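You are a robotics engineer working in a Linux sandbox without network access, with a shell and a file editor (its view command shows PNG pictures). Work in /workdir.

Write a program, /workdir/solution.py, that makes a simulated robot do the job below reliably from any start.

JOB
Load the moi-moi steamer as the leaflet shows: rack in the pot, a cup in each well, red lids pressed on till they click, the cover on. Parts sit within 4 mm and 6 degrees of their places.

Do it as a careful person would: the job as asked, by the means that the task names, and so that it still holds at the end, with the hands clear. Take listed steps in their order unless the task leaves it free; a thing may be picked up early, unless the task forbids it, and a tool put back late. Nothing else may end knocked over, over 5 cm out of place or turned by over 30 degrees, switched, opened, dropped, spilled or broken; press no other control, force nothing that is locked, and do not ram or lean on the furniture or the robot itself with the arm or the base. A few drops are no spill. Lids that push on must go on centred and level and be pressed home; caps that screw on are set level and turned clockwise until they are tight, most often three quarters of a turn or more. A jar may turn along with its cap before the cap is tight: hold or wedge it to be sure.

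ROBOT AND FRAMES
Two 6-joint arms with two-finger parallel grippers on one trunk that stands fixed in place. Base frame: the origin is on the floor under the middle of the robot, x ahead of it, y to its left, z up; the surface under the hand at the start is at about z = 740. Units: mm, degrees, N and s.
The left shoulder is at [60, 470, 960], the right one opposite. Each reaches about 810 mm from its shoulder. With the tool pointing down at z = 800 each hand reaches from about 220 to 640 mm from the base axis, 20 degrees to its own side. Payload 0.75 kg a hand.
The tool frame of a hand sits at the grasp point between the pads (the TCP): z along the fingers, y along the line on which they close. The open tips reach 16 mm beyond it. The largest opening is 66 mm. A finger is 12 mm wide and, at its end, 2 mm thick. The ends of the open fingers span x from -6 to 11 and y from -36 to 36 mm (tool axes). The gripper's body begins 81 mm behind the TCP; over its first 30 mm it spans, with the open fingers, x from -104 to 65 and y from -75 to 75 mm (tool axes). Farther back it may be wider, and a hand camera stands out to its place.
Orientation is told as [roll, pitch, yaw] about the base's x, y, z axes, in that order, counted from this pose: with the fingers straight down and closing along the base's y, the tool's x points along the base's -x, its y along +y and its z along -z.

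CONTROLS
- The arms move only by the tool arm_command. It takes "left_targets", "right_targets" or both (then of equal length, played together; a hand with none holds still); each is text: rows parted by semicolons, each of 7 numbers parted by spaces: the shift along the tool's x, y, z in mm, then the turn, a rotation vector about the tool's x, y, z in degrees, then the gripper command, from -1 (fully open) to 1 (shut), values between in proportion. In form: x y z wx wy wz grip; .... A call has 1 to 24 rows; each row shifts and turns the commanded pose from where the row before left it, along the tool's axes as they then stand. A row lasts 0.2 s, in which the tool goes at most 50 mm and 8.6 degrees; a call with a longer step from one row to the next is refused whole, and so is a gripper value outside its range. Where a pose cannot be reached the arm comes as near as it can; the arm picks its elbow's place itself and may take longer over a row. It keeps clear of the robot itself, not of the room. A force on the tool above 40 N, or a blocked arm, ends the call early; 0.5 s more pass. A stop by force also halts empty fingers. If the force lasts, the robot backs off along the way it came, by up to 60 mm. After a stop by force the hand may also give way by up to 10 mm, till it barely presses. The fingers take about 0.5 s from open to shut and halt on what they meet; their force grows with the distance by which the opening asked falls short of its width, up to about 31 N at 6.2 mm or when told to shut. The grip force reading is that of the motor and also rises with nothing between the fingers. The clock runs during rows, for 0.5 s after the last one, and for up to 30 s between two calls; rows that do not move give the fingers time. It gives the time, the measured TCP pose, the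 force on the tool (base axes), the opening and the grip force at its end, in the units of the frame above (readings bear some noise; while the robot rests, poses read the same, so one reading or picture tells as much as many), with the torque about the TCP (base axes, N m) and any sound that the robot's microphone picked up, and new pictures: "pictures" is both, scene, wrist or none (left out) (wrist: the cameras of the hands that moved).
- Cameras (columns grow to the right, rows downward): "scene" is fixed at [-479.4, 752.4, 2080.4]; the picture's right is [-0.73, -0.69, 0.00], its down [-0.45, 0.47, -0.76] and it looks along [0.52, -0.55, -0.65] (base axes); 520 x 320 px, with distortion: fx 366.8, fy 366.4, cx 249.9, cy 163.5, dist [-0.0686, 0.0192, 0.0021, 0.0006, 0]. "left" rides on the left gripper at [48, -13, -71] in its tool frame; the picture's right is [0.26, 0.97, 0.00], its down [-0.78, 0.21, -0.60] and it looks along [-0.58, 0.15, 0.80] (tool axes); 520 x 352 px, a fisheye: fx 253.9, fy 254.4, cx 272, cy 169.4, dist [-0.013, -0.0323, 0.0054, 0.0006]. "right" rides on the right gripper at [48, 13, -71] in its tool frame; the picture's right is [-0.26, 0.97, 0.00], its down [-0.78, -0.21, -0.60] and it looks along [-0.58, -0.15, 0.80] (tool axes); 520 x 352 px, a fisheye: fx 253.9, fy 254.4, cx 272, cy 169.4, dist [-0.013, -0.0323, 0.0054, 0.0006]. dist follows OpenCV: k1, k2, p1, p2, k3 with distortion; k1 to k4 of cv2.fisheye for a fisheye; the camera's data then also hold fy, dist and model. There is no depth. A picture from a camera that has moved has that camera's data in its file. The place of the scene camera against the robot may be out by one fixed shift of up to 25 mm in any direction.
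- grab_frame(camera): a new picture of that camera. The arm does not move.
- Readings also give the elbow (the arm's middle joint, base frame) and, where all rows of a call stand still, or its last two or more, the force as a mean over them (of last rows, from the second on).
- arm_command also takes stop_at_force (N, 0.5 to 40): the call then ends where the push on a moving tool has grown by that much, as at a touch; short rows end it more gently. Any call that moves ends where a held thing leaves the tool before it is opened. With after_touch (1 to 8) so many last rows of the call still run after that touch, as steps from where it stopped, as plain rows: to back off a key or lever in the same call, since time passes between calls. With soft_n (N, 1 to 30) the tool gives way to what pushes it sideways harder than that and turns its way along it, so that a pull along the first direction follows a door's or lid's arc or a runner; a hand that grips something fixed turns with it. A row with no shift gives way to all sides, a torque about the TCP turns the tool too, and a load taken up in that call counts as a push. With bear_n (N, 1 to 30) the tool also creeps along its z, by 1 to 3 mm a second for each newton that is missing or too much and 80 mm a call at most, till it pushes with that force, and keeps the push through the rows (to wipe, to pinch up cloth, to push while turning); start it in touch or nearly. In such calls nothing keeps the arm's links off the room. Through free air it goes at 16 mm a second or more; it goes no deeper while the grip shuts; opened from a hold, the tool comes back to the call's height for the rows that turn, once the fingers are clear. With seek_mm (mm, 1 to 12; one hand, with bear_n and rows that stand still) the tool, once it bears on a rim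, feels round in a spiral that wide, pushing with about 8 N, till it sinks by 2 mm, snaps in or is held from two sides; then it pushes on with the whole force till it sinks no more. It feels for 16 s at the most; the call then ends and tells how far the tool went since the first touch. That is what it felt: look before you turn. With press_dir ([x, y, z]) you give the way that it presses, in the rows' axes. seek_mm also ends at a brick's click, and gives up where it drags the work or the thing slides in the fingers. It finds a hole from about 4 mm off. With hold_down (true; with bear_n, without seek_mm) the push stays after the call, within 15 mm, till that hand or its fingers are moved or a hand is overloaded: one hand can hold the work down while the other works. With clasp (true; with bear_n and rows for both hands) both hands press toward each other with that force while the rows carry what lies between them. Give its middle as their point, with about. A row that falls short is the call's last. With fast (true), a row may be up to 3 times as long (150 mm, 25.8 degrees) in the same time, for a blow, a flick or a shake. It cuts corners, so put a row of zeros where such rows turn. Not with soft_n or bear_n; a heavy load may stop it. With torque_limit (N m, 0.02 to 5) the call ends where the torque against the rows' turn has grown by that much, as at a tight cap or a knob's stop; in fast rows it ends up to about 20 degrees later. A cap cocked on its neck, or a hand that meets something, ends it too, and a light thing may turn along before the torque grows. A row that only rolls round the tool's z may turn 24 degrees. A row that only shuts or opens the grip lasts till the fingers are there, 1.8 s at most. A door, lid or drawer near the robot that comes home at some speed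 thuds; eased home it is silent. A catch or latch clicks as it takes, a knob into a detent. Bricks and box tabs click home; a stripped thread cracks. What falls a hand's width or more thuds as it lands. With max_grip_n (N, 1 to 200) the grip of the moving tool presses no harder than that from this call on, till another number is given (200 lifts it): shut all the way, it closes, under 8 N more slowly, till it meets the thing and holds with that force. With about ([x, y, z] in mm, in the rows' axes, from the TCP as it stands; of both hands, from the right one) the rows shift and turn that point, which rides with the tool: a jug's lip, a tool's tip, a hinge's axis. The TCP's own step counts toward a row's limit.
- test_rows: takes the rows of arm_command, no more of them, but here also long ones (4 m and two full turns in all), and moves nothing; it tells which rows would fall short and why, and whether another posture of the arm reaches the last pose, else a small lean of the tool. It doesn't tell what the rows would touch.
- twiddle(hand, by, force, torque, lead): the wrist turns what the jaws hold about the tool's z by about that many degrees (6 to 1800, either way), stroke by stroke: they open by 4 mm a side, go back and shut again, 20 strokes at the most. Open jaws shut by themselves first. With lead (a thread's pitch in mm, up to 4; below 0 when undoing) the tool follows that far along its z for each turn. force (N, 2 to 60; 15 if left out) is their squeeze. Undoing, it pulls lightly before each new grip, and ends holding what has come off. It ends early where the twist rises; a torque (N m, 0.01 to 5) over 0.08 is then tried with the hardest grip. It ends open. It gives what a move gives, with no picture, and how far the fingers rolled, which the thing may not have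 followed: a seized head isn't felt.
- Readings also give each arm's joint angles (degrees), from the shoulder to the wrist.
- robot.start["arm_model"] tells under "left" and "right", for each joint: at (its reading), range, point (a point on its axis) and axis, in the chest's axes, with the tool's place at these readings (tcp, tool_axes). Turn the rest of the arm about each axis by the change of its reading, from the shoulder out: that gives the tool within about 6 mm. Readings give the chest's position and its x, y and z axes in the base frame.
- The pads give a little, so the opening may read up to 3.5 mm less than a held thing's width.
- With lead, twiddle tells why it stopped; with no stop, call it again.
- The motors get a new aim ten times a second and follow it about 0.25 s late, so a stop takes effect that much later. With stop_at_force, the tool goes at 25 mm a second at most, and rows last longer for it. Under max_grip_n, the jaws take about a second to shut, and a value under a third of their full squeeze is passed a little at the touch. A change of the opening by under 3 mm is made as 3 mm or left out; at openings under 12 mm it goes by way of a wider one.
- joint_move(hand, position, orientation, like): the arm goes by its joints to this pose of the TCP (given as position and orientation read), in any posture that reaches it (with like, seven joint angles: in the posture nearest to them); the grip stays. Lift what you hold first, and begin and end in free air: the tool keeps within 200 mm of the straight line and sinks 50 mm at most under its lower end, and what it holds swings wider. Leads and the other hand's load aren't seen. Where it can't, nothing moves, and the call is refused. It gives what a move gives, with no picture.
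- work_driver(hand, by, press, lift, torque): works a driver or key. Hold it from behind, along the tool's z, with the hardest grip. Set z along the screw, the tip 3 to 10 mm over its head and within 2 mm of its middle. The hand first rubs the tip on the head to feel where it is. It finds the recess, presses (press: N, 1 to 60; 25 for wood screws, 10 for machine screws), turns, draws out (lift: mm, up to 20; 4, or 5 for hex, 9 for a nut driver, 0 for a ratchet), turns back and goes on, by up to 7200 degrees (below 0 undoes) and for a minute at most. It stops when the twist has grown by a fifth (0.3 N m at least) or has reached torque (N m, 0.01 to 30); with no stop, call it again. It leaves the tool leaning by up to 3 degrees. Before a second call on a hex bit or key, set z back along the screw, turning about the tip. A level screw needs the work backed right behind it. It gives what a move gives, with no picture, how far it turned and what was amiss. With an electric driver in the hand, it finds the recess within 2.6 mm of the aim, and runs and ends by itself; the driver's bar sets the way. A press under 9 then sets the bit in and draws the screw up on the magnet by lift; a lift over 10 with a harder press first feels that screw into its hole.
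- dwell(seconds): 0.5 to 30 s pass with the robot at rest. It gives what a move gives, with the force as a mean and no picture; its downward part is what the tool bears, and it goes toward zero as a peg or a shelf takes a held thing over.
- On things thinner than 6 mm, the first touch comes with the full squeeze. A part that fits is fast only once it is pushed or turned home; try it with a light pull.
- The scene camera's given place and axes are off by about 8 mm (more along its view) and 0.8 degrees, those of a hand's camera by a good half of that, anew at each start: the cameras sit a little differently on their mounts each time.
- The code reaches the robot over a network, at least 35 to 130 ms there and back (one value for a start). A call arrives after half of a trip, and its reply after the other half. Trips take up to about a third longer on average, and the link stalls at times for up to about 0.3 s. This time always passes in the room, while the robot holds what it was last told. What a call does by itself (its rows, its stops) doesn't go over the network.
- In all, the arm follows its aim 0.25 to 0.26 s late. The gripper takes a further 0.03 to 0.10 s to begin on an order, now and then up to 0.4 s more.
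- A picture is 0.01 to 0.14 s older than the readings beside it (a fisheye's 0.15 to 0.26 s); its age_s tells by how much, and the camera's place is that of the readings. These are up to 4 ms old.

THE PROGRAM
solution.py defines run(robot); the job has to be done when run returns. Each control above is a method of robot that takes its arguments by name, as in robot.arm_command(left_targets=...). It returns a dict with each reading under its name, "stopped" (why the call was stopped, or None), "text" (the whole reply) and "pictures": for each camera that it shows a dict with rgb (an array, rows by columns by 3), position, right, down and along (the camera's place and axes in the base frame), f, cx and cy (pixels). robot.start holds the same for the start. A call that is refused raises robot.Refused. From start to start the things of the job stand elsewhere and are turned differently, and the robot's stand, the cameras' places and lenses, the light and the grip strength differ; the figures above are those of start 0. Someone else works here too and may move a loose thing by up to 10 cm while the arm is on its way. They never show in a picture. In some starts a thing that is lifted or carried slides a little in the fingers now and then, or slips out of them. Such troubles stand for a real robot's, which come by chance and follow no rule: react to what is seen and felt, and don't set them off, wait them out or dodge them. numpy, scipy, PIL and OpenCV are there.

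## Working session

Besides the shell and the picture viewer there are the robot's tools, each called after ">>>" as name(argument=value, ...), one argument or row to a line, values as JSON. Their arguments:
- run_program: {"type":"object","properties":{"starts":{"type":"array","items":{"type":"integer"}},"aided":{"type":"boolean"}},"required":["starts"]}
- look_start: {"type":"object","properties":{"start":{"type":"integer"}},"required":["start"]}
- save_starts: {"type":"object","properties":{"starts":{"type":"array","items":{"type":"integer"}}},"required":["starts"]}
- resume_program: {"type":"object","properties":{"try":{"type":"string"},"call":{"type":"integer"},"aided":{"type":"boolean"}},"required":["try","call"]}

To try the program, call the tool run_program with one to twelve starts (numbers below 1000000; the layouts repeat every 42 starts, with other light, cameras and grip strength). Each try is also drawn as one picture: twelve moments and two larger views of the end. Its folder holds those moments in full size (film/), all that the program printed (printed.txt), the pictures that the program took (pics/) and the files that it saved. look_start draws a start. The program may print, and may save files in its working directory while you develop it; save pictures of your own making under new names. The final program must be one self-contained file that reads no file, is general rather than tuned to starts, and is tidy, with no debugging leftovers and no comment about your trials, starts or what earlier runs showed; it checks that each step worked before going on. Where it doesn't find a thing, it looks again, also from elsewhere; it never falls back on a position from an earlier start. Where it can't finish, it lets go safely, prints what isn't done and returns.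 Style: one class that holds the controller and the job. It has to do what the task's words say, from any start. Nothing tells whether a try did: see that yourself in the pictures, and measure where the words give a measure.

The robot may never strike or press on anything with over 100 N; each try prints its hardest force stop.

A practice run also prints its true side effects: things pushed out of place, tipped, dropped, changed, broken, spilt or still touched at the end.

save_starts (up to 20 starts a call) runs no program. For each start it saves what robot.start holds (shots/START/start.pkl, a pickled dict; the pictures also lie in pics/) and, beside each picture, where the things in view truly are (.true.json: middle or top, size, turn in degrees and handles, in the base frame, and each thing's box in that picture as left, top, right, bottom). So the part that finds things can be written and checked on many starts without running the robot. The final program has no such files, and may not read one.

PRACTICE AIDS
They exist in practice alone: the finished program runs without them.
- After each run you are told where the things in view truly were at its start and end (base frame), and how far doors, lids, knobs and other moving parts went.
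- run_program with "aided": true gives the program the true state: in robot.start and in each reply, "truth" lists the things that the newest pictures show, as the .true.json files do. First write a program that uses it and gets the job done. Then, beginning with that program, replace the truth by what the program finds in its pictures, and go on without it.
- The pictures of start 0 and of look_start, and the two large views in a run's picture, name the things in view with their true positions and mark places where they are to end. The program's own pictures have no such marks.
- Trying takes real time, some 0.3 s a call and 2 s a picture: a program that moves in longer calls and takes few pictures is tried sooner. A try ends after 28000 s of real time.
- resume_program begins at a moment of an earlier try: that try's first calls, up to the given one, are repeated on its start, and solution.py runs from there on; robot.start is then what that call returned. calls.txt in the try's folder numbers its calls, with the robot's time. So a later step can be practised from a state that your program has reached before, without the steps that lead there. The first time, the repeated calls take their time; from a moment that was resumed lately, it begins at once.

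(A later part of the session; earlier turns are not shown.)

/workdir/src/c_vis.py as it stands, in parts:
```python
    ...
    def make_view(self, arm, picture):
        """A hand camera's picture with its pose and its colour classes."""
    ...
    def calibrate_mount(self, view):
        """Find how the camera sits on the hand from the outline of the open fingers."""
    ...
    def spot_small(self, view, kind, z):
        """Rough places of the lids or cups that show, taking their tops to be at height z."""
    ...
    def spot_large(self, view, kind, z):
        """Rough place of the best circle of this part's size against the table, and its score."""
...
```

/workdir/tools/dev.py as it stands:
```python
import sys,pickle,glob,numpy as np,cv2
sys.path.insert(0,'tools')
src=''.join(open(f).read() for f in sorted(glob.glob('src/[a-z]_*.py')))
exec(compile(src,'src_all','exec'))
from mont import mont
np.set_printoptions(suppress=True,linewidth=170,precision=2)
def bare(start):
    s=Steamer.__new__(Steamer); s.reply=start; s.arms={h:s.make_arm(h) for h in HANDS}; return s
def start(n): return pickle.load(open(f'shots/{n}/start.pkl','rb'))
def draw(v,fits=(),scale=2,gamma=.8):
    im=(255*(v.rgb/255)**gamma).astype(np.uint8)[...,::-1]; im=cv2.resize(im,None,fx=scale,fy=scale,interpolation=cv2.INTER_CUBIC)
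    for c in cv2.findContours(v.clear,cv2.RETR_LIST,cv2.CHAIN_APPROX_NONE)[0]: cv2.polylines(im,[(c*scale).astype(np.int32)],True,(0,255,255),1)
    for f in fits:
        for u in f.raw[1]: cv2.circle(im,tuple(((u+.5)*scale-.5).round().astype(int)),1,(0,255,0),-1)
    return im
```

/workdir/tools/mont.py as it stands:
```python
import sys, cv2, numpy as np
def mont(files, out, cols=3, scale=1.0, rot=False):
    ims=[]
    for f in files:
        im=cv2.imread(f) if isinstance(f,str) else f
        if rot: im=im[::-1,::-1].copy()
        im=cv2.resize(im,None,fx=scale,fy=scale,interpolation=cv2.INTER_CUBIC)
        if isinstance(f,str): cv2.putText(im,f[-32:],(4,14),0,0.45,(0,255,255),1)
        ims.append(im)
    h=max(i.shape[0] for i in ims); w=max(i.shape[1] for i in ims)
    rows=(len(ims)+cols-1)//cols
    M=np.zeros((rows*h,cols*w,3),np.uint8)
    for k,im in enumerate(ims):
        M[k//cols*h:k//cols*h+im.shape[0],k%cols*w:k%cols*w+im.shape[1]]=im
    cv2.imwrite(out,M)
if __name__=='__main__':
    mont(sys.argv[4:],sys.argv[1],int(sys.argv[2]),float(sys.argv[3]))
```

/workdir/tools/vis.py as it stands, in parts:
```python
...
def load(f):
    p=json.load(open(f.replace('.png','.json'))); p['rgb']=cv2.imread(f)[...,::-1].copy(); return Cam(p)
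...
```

```bash
cd /workdir; python3 - <<'E'
import pickle,json,glob
L=pickle.load(open('runs/008_start26/log.pkl','rb'))
P=[e for e in L if e['rep'].get('pictures')]
print(len(L),len(P))
print(P[0]['rep'].keys())
print(P[0]['rep']['text'])
print(json.dumps(P[0]['rep'].get('truth'))[:1500])
print(open(glob.glob('shots/26/pics/*scene*.true.json')[0]).read()[:3000])
E
python3 tools/mont.py view/a.png 2 1.3 start0/pics/000_scene.png start0/pics/000_left.png start0/pics/000_right.png
```

```text
57 27
dict_keys(['stopped', 'text', 'time_s', 'left_position', 'left_orientation', 'left_ft_force', 'left_mean force', 'left_moment', 'left_grip_width', 'left_gripper_force', 'left_joint angles', 'left_elbow', 'right_position', 'right_orientation', 'right_ft_force', 'right_mean force', 'right_moment', 'right_grip_width', 'right_gripper_force', 'right_joint angles', 'right_elbow', "left joints allow a turn about the tool's z of", 'chest position', 'chest axes', 'truth', 'pictures'])
time_s: 5.7
left_position: [558.4, 290.3, 895.6]
left_orientation: [-0.3, 0.6, 0.2]
left_ft_force: [-10.9, 3.2, -1.1]
left_mean force: [-10.19, 3.37, -1.18]
left_moment: [0.02, -0.1, 0.08]
left_grip_width: 65.9
left_gripper_force: 0.0
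left_joint angles: [19.7, 39.7, 0.0, 61.5, 0.5, 79.4, 19.8]
left_elbow: [283.1, 389.9, 1153.0]
right_position: [301.6, -396.2, 997.6]
right_orientation: [0.7, 0.3, 0.0]
right_ft_force: [4.6, 2.9, 1.1]
right_mean force: [4.25, 2.29, 1.29]
right_moment: [-0.06, 0.04, -0.07]
right_grip_width: 65.9
right_gripper_force: 0.1
right_joint angles: [16.4, -18.7, 0.0, 121.4, 0.8, 77.4, 16.2]
right_elbow: [22.0, -480.9, 1263.0]
left joints allow a turn about the tool's z of: [190.0, -150.0]
chest position: [-0.1, 0.1, 960.2]
chest axes: [[1.0, 0.0, 0.0], [0.0, 1.0, 0.0], [0.0, 0.0, 1.0]]
[{"name": "steamer pot", "centre": [609.0, 41.0, 790.0], "size": [289.0, 224.0, 100.0], "yaw": 0.0, "tilt": 0, "foot_top_z": [740.0, 840.0]}, {"name": "steamer rack", "centre": [589.0, 280.0, 782.0], "size": [204.0, 204.0, 84.0], "yaw": 1.0, "tilt": 0, "foot_top_z": [740.0, 824.0]}, {"name": "moi-moi cup", "centre": [369.0, 389.0, 765.0], "size": [54.0, 54.0, 50.0], "yaw": -152.0, "tilt": 0, "foot_top_z": [740.0, 790.0]}, {"name": "moi-moi cup", "centre": [335.0, 193.0, 765.0], "size": [54.0, 54.0, 50.0], "yaw": 76.0, "tilt": 0, "foot_top_z": [740.0, 790.0]}, {"name": "moi-moi cup", "centre": [774.0, 459.0, 765.0], "size": [54.0, 54.0, 50.0], "yaw": 175.0, "tilt": 0, "foot_top_z": [740.0, 790.0]}, {"name": "moi-moi cup", "centre": [475.0, 447.0, 765.0], "size": [54.0, 54.0, 50.0], "yaw": -104.0, "tilt": 0, "foot_top_z": [740.0, 790.0]}, {"name": "moi-moi cup", "centre": [457.0, 539.0, 765.0], "size": [54.0, 54.0, 50.0], "yaw": -158.0, "tilt": 0, "foot_top_z": [740.0, 790.0]}, {"name": "steamer cover", "centre": [645.0, -210.0, 760.0], "size": [230.0, 230.0, 41.0], "yaw": -90.0, "tilt": 0, "foot_top_z": [740.0, 781.0]}, {"name": "red cup lid", "centre": [369.0, -118.0, 746.0], "size": [56.0, 56.0, 12.0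], "yaw": 46.0, "tilt": 0, "foot_top_z": [740.0, 752.0]}, {"name": "red cup lid", "centre": [452.0, -210.0, 746.0], "size": [56.0, 56.0, 12.0], "yaw": -98.0, "tilt": 0, "foot_top_z": [740.0, 752.0]}, {"name": "red cup lid", "centre": [369.0, 10.0, 746.0], "size": [56.0, 56.0, 12.
{"time_s": 0.0, "things": [{"name": "steamer pot", "centre": [609.0, 41.0, 790.0], "size": [289.0, 224.0, 100.0], "yaw": 0.0, "tilt": 0, "foot_top_z": [740.0, 840.0], "box": [174, 153, 211, 184]}, {"name": "steamer rack", "centre": [589.0, 280.0, 782.0], "size": [204.0, 204.0, 84.0], "yaw": 1.0, "tilt": 0, "foot_top_z": [740.0, 824.0], "box": [146, 181, 178, 210]}, {"name": "moi-moi cup", "centre": [369.0, 389.0, 765.0], "size": [54.0, 54.0, 50.0], "yaw": -152.0, "tilt": 0, "foot_top_z": [740.0, 790.0]}, {"name": "moi-moi cup", "centre": [335.0, 193.0, 765.0], "size": [54.0, 54.0, 50.0], "yaw": 76.0, "tilt": 0, "foot_top_z": [740.0, 790.0], "box": [189, 212, 198, 222]}, {"name": "moi-moi cup", "centre": [774.0, 459.0, 765.0], "size": [54.0, 54.0, 50.0], "yaw": 175.0, "tilt": 0, "foot_top_z": [740.0, 790.0], "box": [120, 182, 130, 193]}, {"name": "moi-moi cup", "centre": [475.0, 447.0, 765.0], "size": [54.0, 54.0, 50.0], "yaw": -104.0, "tilt": 0, "foot_top_z": [740.0, 790.0], "box": [140, 217, 150, 227]}, {"name": "moi-moi cup", "centre": [457.0, 539.0, 765.0], "size": [54.0, 54.0, 50.0], "yaw": -158.0, "tilt": 0, "foot_top_z": [740.0, 790.0], "box": [126, 229, 137, 239]}, {"name": "steamer cover", "centre": [645.0, -210.0, 760.0], "size": [230.0, 230.0, 41.0], "yaw": -90.0, "tilt": 0, "foot_top_z": [740.0, 781.0], "box": [207, 141, 237, 167]}, {"name": "red cup lid", "centre": [369.0, -118.0, 746.0], "size": [56.0, 56.0, 12.0], "yaw": 46.0, "tilt": 0, "foot_top_z": [740.0, 752.0], "box": [229, 184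, 238, 193]}, {"name": "red cup lid", "centre": [452.0, -210.0, 746.0], "size": [56.0, 56.0, 12.0], "yaw": -98.0, "tilt": 0, "foot_top_z": [740.0, 752.0]}, {"name": "red cup lid", "centre": [369.0, 10.0, 746.0], "size": [56.0, 56.0, 12.0], "yaw": -78.0, "tilt": 0, "foot_top_z": [740.0, 752.0], "box": [212, 195, 221, 203]}, {"name": "red cup lid", "centre": [419.0, -472.0, 746.0], "size": [56.0, 56.0, 12.0], "yaw": 52.0, "tilt": 0, "foot_top_z": [740.0, 752.0]}, {"name": "red cup lid", "centre": [624.0, -460.0, 746.0], "size": [56.0, 56.0, 12.0], "yaw": -10.0, "tilt": 0, "foot_top_z": [740.0, 752.0], "box": [249, 137, 256, 144]}]}
```

View /workdir/view/a.png

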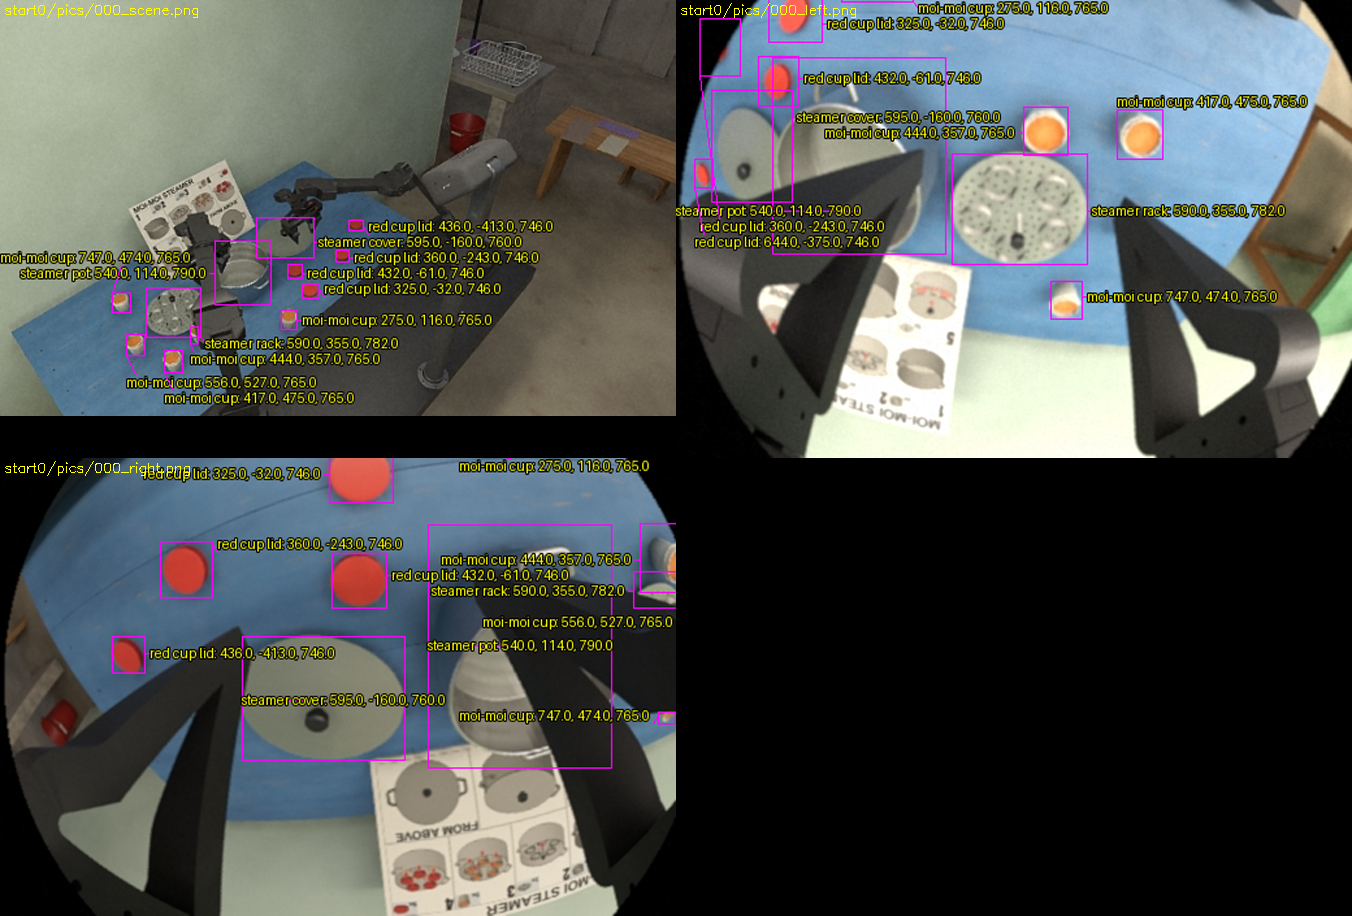

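```bash
cd /workdir; cat > tools/t2.py <<'E'
exec(open('tools/dev.py').read())
import time
NAMES={'steamer pot':'pot','steamer rack':'rack','moi-moi cup':'cup','steamer cover':'cover','red cup lid':'lid'}
def views_of(n,path,skip=0):
    s=bare(start(n)); V=[]
    for h in HANDS:
        v=s.make_view(s.arms[h],s.reply['pictures'][h]); print(h,s.calibrate_mount(v),s.arms[h].mount)
        V.append(s.make_view(s.arms[h],s.reply['pictures'][h]))
    L=[e for e in pickle.load(open(path,'rb')) if e['rep'].get('pictures')][skip:]
    for e in L:
        s.reply=e['rep']
        for h in HANDS:
            if h in e['rep']['pictures']:
                v=s.make_view(s.arms[h],e['rep']['pictures'][h]); v.truth=e['rep'].get('truth'); V.append(v)
    return s,V
if __name__=='__main__':
    s,V=views_of(26,'runs/008_start26/log.pkl')
    ims=[]
    for i,v in enumerate(V):
        t=time.time(); F=[]
        for k in('lid','cup'):
            for p in s.spot_small(v,k,TABLE_Z+PARTS[k].level):
                f=s.fit(v,k,p,np.eye(3),[10,10,15,3,3,1],(10,6,3,2))
                if f: F.append(f)
        for k in('rack','cover','pot'):
            p,sc=s.spot_large(v,k,TABLE_Z+PARTS[k].level)
            if sc>.15:
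                f=s.fit(v,k,p,np.eye(3),[10,10,15,3,3,1],(10,6,3,2))
                if f: f.sc=sc; F.append(f)
        print(i,v.arm.hand,round(time.time()-t,2),' '.join('%s(%d %d %d|%.2f %.2f%s)'%(f.kind,*f.p,f.share,f.agree,' s%.2f'%f.sc if hasattr(f,'sc') else '') for f in F))
        ims.append(draw(v,F,1))
    mont([ims[i] for i in(0,1,2,5,7,10,13,17,18,19,22,27)],'view/a.png',3)
E
python3 tools/t2.py
```

```text
left True [ 1.48  5.07 -2.8  -0.35  0.05  0.18]
right True [ 2.87  0.4  -3.27  0.1   0.    0.17]
0 left 0.1 lid(357 -146 759|1.00 1.00) lid(356 -13 754|1.00 1.00) cup(447 405 794|0.36 1.00) cup(352 362 787|0.79 0.80) cup(322 174 796|0.88 0.88) rack(570 258 740|0.69 0.94 s0.40) cover(583 271 726|0.57 0.77 s0.30) pot(595 26 836|0.24 1.00 s0.20)
1 right 0.1 lid(386 -456 733|1.00 1.00) lid(434 -202 735|1.00 1.00) lid(352 -104 745|1.00 1.00) lid(359 25 748|1.00 1.00) cup(330 204 809|0.95 1.00) rack(578 -190 775|1.00 1.00 s0.76) cover(621 -205 731|1.00 1.00 s0.48) pot(499 -136 834|0.26 0.83 s0.22)
2 left 0.07 cup(759 443 788|0.50 1.00) cup(473 435 781|0.63 0.90) rack(588 269 756|0.71 1.00 s0.61) cover(598 267 728|0.69 1.00 s0.39)
3 left 0.07 cup(754 435 792|0.48 0.90) cup(379 368 799|0.80 0.96) rack(587 269 755|0.60 1.00 s0.55) cover(592 275 729|0.60 1.00 s0.33)
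4 left 0.07 cup(469 445 779|0.95 0.95) rack(586 278 755|0.65 1.00 s0.56) cover(607 277 735|0.65 1.00 s0.37)
5 left 0.07 cup(760 447 791|0.34 1.00) rack(588 270 756|0.58 1.00 s0.55) cover(591 261 732|0.58 1.00 s0.36) pot(646 -108 840|0.38 1.00 s0.23)
6 left 0.06 rack(595 278 762|0.61 0.98 s0.36) cover(608 267 742|0.61 0.98 s0.51)
7 left 0.06 rack(588 273 756|0.62 1.00 s0.54) cover(599 271 734|0.62 1.00 s0.38)
8 left 0.06 rack(578 289 751|0.40 0.83 s0.32) cover(603 293 741|0.40 0.85 s0.29)
9 left 0.06 rack(578 297 750|0.29 0.81 s0.18) cover(604 302 742|0.29 0.81 s0.20)
10 left 0.07 cup(774 465 794|1.00 1.00) rack(815 535 755|0.08 0.50 s0.20) cover(842 396 748|0.11 0.73 s0.19)
11 left 0.05 
12 left 0.05 
13 left 0.08 cup(452 530 794|0.44 0.90) cup(475 442 792|0.95 0.97) rack(595 278 766|0.35 1.00 s0.30) cover(616 257 746|0.35 1.00 s0.28)
14 left 0.08 cup(452 532 793|0.48 0.89) cup(476 444 790|0.92 0.95) rack(600 279 761|0.22 1.00 s0.19) cover(613 261 752|0.22 1.00 s0.20)
15 left 0.06 cup(473 445 789|0.97 0.98)
16 left 0.08 cup(784 464 789|0.33 1.00) cup(453 529 791|0.49 0.89) cup(476 440 793|0.45 0.72) rack(599 275 761|0.24 1.00 s0.22) cover(613 257 748|0.25 1.00 s0.22)
17 left 0.07 lid(458 -237 754|0.40 1.00) rack(567 272 748|0.51 0.86 s0.28) cover(559 283 754|0.38 0.79 s0.23)
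18 left 0.06 rack(610 261 754|0.19 0.93 s0.18) cover(603 271 747|0.19 1.00 s0.16)
19 right 0.09 lid(610 -459 741|0.75 1.00) lid(406 -461 737|1.00 1.00) lid(457 -197 750|0.75 0.98) lid(377 -100 760|0.58 0.86) rack(619 -221 776|0.58 1.00 s0.38) cover(646 -212 752|0.57 1.00 s0.45) pot(525 -201 838|0.26 0.90 s0.23)
20 right 0.08 lid(455 -202 752|0.90 0.96) lid(611 -465 737|1.00 1.00) rack(629 -215 758|0.50 1.00 s0.36) cover(647 -215 748|0.50 1.00 s0.42) pot(584 81 840|0.36 0.81 s0.34)
21 right 0.08 lid(605 -459 745|0.64 1.00) lid(404 -464 739|1.00 1.00) lid(460 -202 745|0.39 1.00) rack(623 -223 766|0.19 1.00 s0.18) cover(648 -219 750|0.19 1.00 s0.17)
22 right 0.06 lid(629 -475 752|1.00 1.00) lid(420 -470 750|0.99 0.99)
23 right 0.06 lid(629 -478 752|1.00 1.00) lid(419 -472 750|0.97 0.97)
24 right 0.05 lid(624 -473 753|0.90 1.00)
25 right 0.07 rack(633 -242 759|0.56 1.00 s0.35) cover(654 -230 752|0.56 1.00 s0.35)
26 right 0.06 rack(637 -229 762|0.57 0.98 s0.31) cover(652 -221 754|0.57 0.98 s0.33)
27 right 0.07 rack(635 -211 775|0.64 1.00 s0.36) cover(645 -203 753|0.64 1.00 s0.53)
28 right 0.08 lid(610 -454 734|1.00 1.00) rack(624 -206 778|0.89 1.00 s0.45) cover(642 -203 749|0.89 1.00 s0.80) pot(579 -174 822|0.29 0.84 s0.17)
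```

View /workdir/view/a.png

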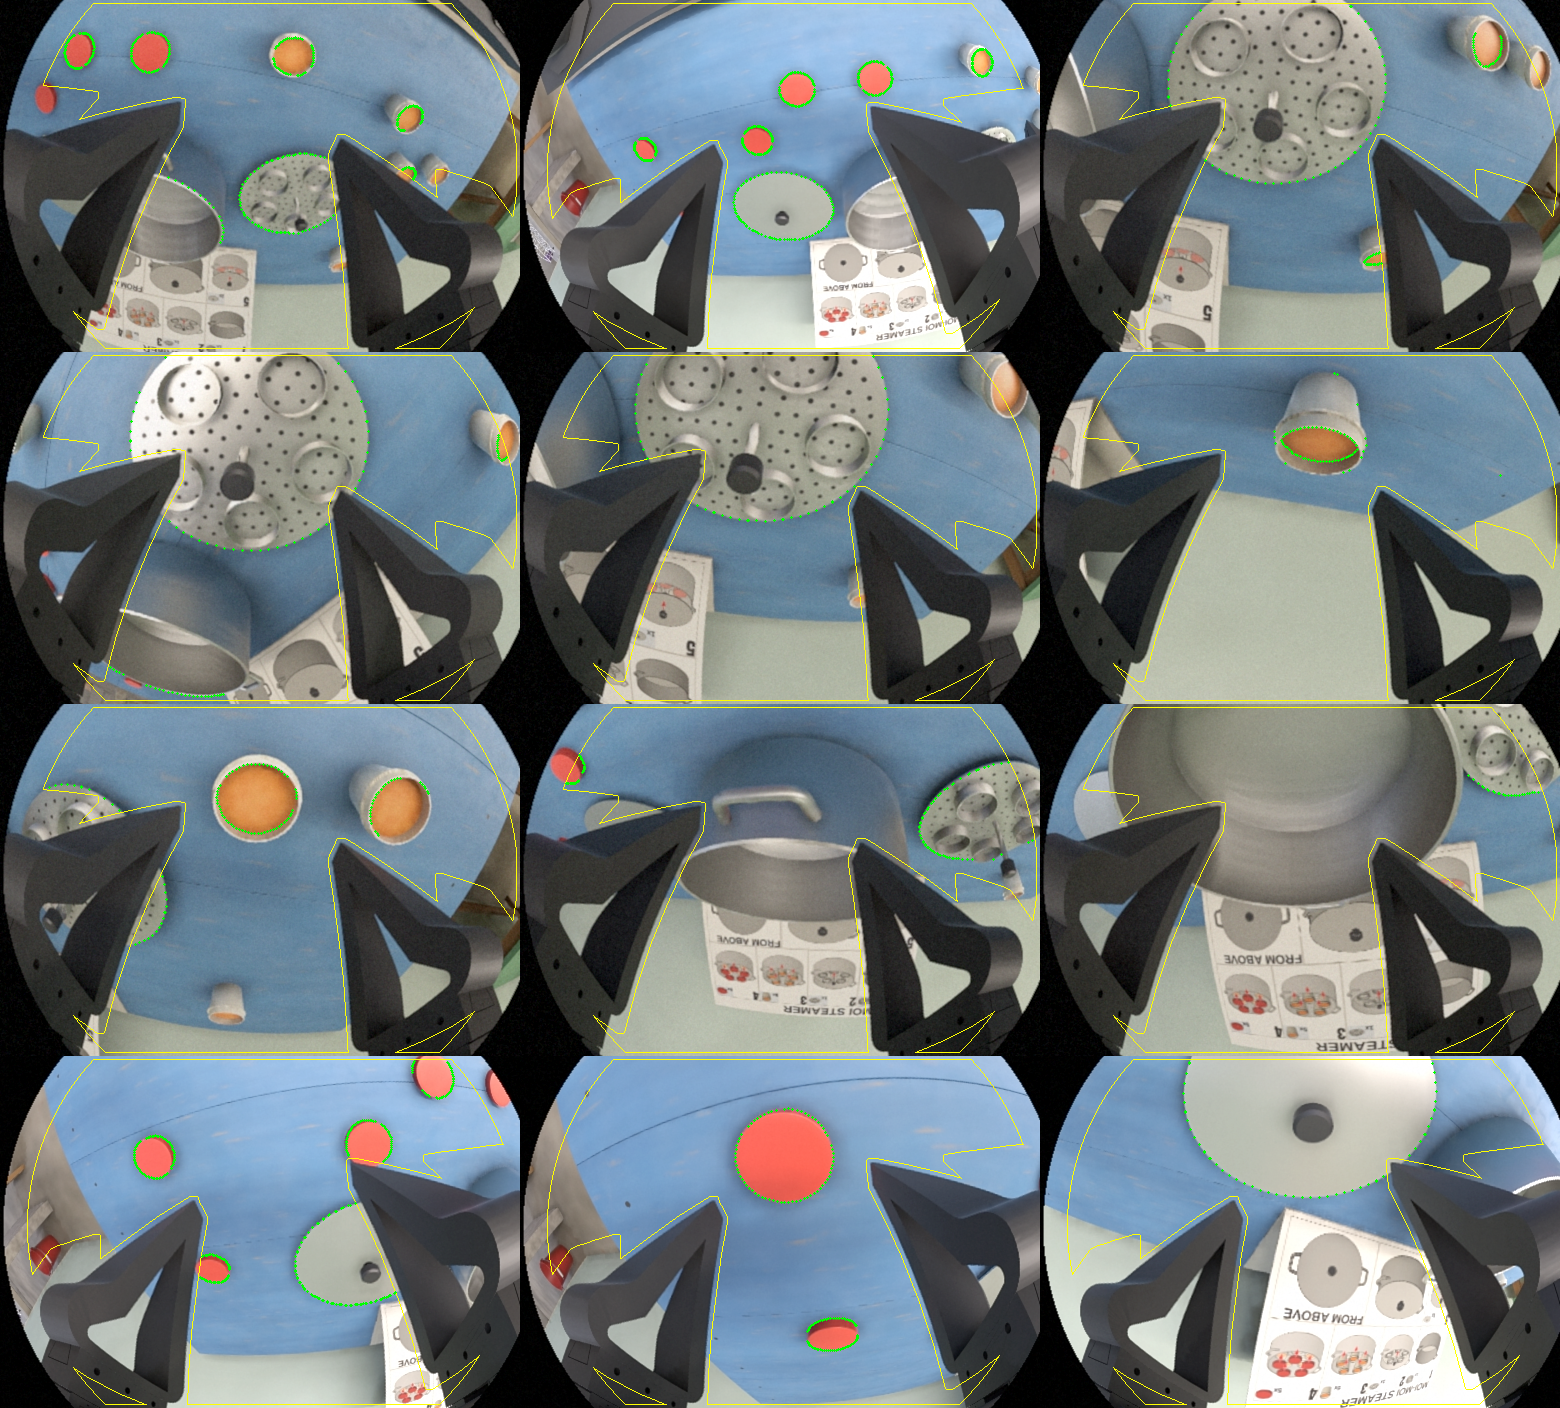

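```bash
cd /workdir; ls runs/006_start2 runs/006_start2/pics | head -40; cat > tools/t3.py <<'E'
exec(open('tools/t2.py').read().split("if __name__")[0])
s,V=views_of(26,'runs/008_start26/log.pkl')
a=[draw(V[i],(),2) for i in (18,20)]
b=[draw(V[i],(),4)[y:y+704,x:x+1040] for i,x,y in ((13,700,50),(10,700,0))]
mont(a+b,'view/a.png',2,.8)
E
python3 tools/t3.py
```

```text
runs/006_start2:
calls.txt
film
film.png
pics
printed.txt
solution.py

runs/006_start2/pics:
000_left.json
000_left.png
000_right.json
000_right.png
000_scene.json
000_scene.png
002_left.json
002_left.png
004_left.json
004_left.png
005_left.json
005_left.png
006_left.json
006_left.png
008_left.json
008_left.png
009_left.json
009_left.png
010_left.json
010_left.png
012_left.json
012_left.png
013_left.json
013_left.png
014_left.json
014_left.png
015_left.json
015_left.png
017_left.json
017_left.png
019_left.json
left True [ 1.48  5.07 -2.8  -0.35  0.05  0.18]
right True [ 2.87  0.4  -3.27  0.1   0.    0.17]
```

View /workdir/view/a.png

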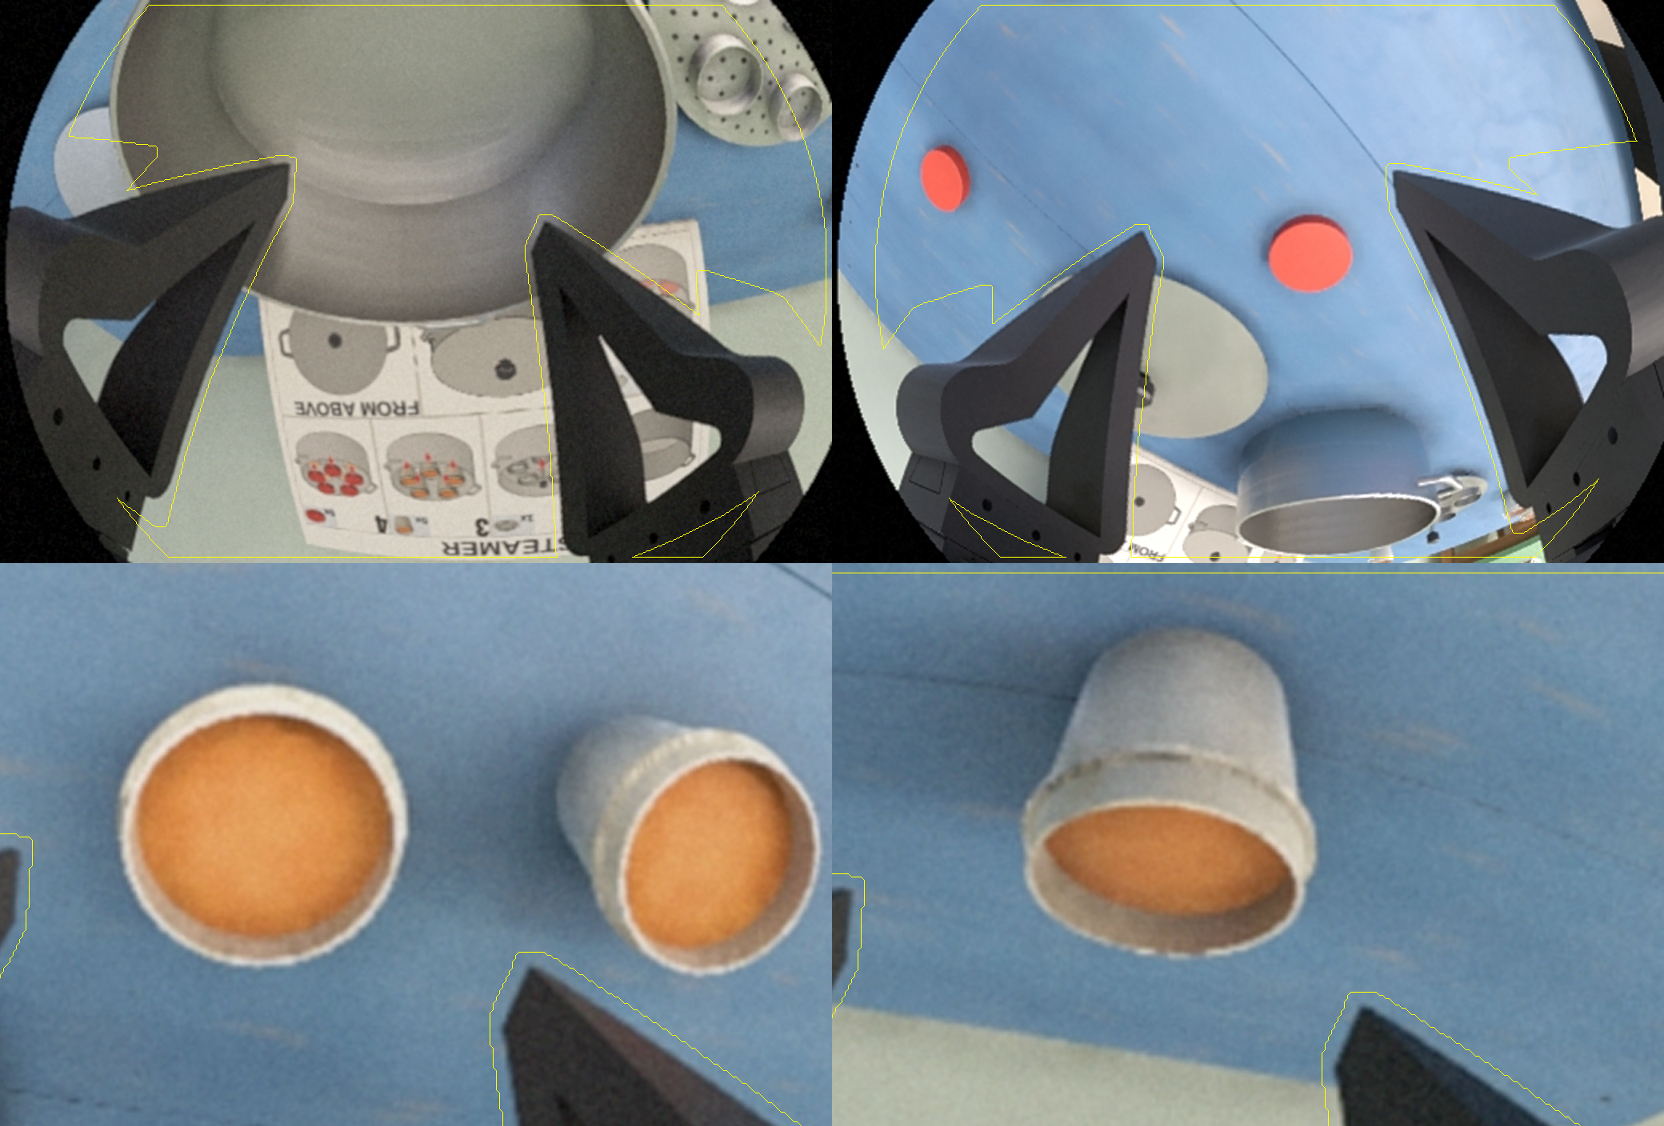

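```bash
cd /workdir; python3 - <<'E'
import pickle,json,glob,numpy as np
s=pickle.load(open('shots/0/start.pkl','rb')); print(s['arm_model']['left']['range'])
S={'left':np.array([60,470]),'right':np.array([60,-470])}
rows=[]
for n in range(40):
    T=json.load(open(glob.glob(f'shots/{n}/pics/*scene*.true.json')[0]))['things']
    d={}
    for t in T: d.setdefault(t['name'],[]).append(np.array(t['centre'][:2]))
    near=lambda p:min(np.linalg.norm(p-S[h]) for h in S)
    pot=d['steamer pot'][0]; goal=np.array([355,0])
    def seg(p):
        t=np.clip((p-pot)@(goal-pot)/np.sum((goal-pot)**2),0,1); return np.linalg.norm(p-pot-t*(goal-pot))
    small=d.get('moi-moi cup',[])+d.get('red cup lid',[])
    print(n,'pot',pot,int(near(pot)),'rack',d['steamer rack'][0],int(near(d['steamer rack'][0])),int(seg(d['steamer rack'][0])),'cover',d['steamer cover'][0],int(near(d['steamer cover'][0])),int(seg(d['steamer cover'][0])),'n',len(small),'block',sum(seg(p)<165 for p in small),'far',[int(near(p)) for p in small if near(p)>640],'min',int(min(near(p) for p in small)),'gap',int(min(np.linalg.norm(a-b) for i,a in enumerate(small) for b in small[:i])))
E
```

```text
[[-175.0, 175.0], [-104.0, 70.0], [0.0, 0.0], [2.0, 178.0], [-175.0, 175.0], [-105.0, 126.0], [-175.0, 175.0]]
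0 pot [540. 114.] 597 rack [590. 355.] 542 246 cover [ 595. -160.] 618 262 n 10 block 3 far [687] min 357 gap 110
1 pot [600. 100.] 654 rack [631. 375.] 578 276 cover [ 617. -178.] 628 263 n 10 block 2 far [654] min 327 gap 87
2 pot [551.   3.] 677 rack [590. 255.] 571 255 cover [ 553. -263.] 534 265 n 10 block 2 far [] min 252 gap 91
3 pot [550. 150.] 585 rack [596. 401.] 540 255 cover [ 573. -117.] 622 225 n 10 block 2 far [] min 282 gap 85
4 pot [555.  -3.] 680 rack [592. 301.] 558 306 cover [ 544. -288.] 517 285 n 10 block 2 far [689, 681] min 258 gap 100
5 pot [550.   0.] 678 rack [597. 239.] 584 243 cover [ 588. -249.] 572 251 n 10 block 1 far [] min 240 gap 104
6 pot [550.  50.] 645 rack [561. 340.] 517 290 cover [ 577. -219.] 574 267 n 10 block 2 far [640] min 197 gap 106
7 pot [554.  62.] 640 rack [547. 329.] 507 267 cover [ 568. -213.] 569 266 n 10 block 3 far [644] min 286 gap 97
8 pot [550.  50.] 645 rack [611. 312.] 573 269 cover [ 595. -210.] 594 263 n 10 block 3 far [] min 258 gap 110
9 pot [613.  64.] 686 rack [630. 304.] 593 240 cover [ 634. -257.] 612 316 n 10 block 2 far [] min 255 gap 90
10 pot [538. -45.] 639 rack [596. 192.] 603 243 cover [ 567. -309.] 531 265 n 10 block 1 far [] min 311 gap 101
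11 pot [559.  15.] 675 rack [590. 255.] 571 241 cover [ 565. -303.] 531 317 n 10 block 1 far [669] min 248 gap 95
12 pot [600. -50.] 684 rack [766. 354.] 715 436 cover [ 617. -317.] 577 267 n 10 block 3 far [684] min 358 gap 92
13 pot [616.  68.] 686 rack [640. 305.] 603 238 cover [ 645. -210.] 640 276 n 10 block 3 far [668] min 338 gap 101
14 pot [554.  51.] 647 rack [581. 303.] 547 253 cover [ 588. -227.] 581 277 n 10 block 0 far [] min 284 gap 85
15 pot [600.  88.] 661 rack [591. 391.] 536 303 cover [ 628. -195.] 631 275 n 10 block 2 far [] min 337 gap 89
16 pot [560.  72.] 639 rack [590. 305.] 555 234 cover [ 567. -215.] 567 273 n 10 block 2 far [] min 322 gap 106
17 pot [611. -48.] 694 rack [640. 205.] 637 254 cover [ 641. -318.] 600 271 n 10 block 2 far [667] min 280 gap 107
18 pot [551. 143.] 589 rack [592. 387.] 538 247 cover [ 563. -121.] 612 220 n 10 block 3 far [] min 275 gap 111
19 pot [558.  57.] 646 rack [580. 304.] 545 247 cover [ 571. -250.] 556 299 n 10 block 1 far [] min 231 gap 116
20 pot [610.  48.] 693 rack [654. 287.] 621 243 cover [ 622. -223.] 613 268 n 10 block 4 far [] min 409 gap 108
21 pot [564. 141.] 601 rack [597. 397.] 541 258 cover [ 569. -122.] 616 220 n 10 block 2 far [674] min 233 gap 97
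22 pot [547.  56.] 639 rack [590. 305.] 555 252 cover [ 591. -220.] 586 277 n 10 block 2 far [] min 281 gap 100
23 pot [600. 100.] 654 rack [736. 370.] 683 302 cover [ 645. -160.] 662 257 n 10 block 3 far [] min 295 gap 105
24 pot [550.  50.] 645 rack [606. 294.] 573 250 cover [ 592. -231.] 583 282 n 10 block 3 far [] min 290 gap 97
25 pot [550. 150.] 585 rack [693. 557.] 638 431 cover [ 595. -110.] 644 233 n 10 block 2 far [] min 276 gap 96
26 pot [609.  41.] 696 rack [589. 280.] 562 239 cover [ 645. -210.] 640 253 n 10 block 2 far [714] min 319 gap 93
27 pot [558.  54.] 648 rack [593. 304.] 558 252 cover [ 590. -208.] 591 261 n 9 block 2 far [] min 316 gap 96
28 pot [556.  63.] 641 rack [593. 319.] 553 258 cover [ 584. -197.] 590 256 n 10 block 2 far [] min 263 gap 94
29 pot [552.  38.] 654 rack [575. 326.] 534 288 cover [ 570. -225.] 565 261 n 10 block 2 far [] min 253 gap 85
30 pot [560.  63.] 644 rack [580. 310.] 544 247 cover [ 553. -215.] 555 263 n 10 block 2 far [] min 264 gap 93
31 pot [546. 146.] 584 rack [597. 385.] 543 244 cover [ 580. -132.] 620 241 n 10 block 2 far [] min 256 gap 95
32 pot [558.  40.] 657 rack [583. 284.] 555 245 cover [ 595. -210.] 594 252 n 10 block 2 far [] min 319 gap 97
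33 pot [612. -83.] 674 rack [640. 155.] 660 235 cover [ 629. -359.] 579 276 n 10 block 1 far [712] min 258 gap 102
34 pot [552. 107.] 611 rack [573. 356.] 525 249 cover [ 564. -166.] 588 245 n 10 block 3 far [] min 249 gap 81
35 pot [546. -54.] 639 rack [719. 293.] 682 387 cover [ 580. -316.] 542 264 n 10 block 2 far [] min 290 gap 84
36 pot [550. -50.] 645 rack [597. 216.] 594 269 cover [ 686. -448.] 626 420 n 10 block 2 far [] min 219 gap 125
37 pot [539. 105.] 602 rack [596. 346.] 550 247 cover [ 595. -160.] 618 257 n 10 block 3 far [689] min 314 gap 102
38 pot [559.  47.] 654 rack [558. 297.] 527 250 cover [ 595. -210.] 594 258 n 10 block 3 far [] min 323 gap 82
39 pot [560.  52.] 651 rack [578. 315.] 540 263 cover [ 581. -234.] 571 282 n 10 block 1 far [661] min 205 gap 101
```

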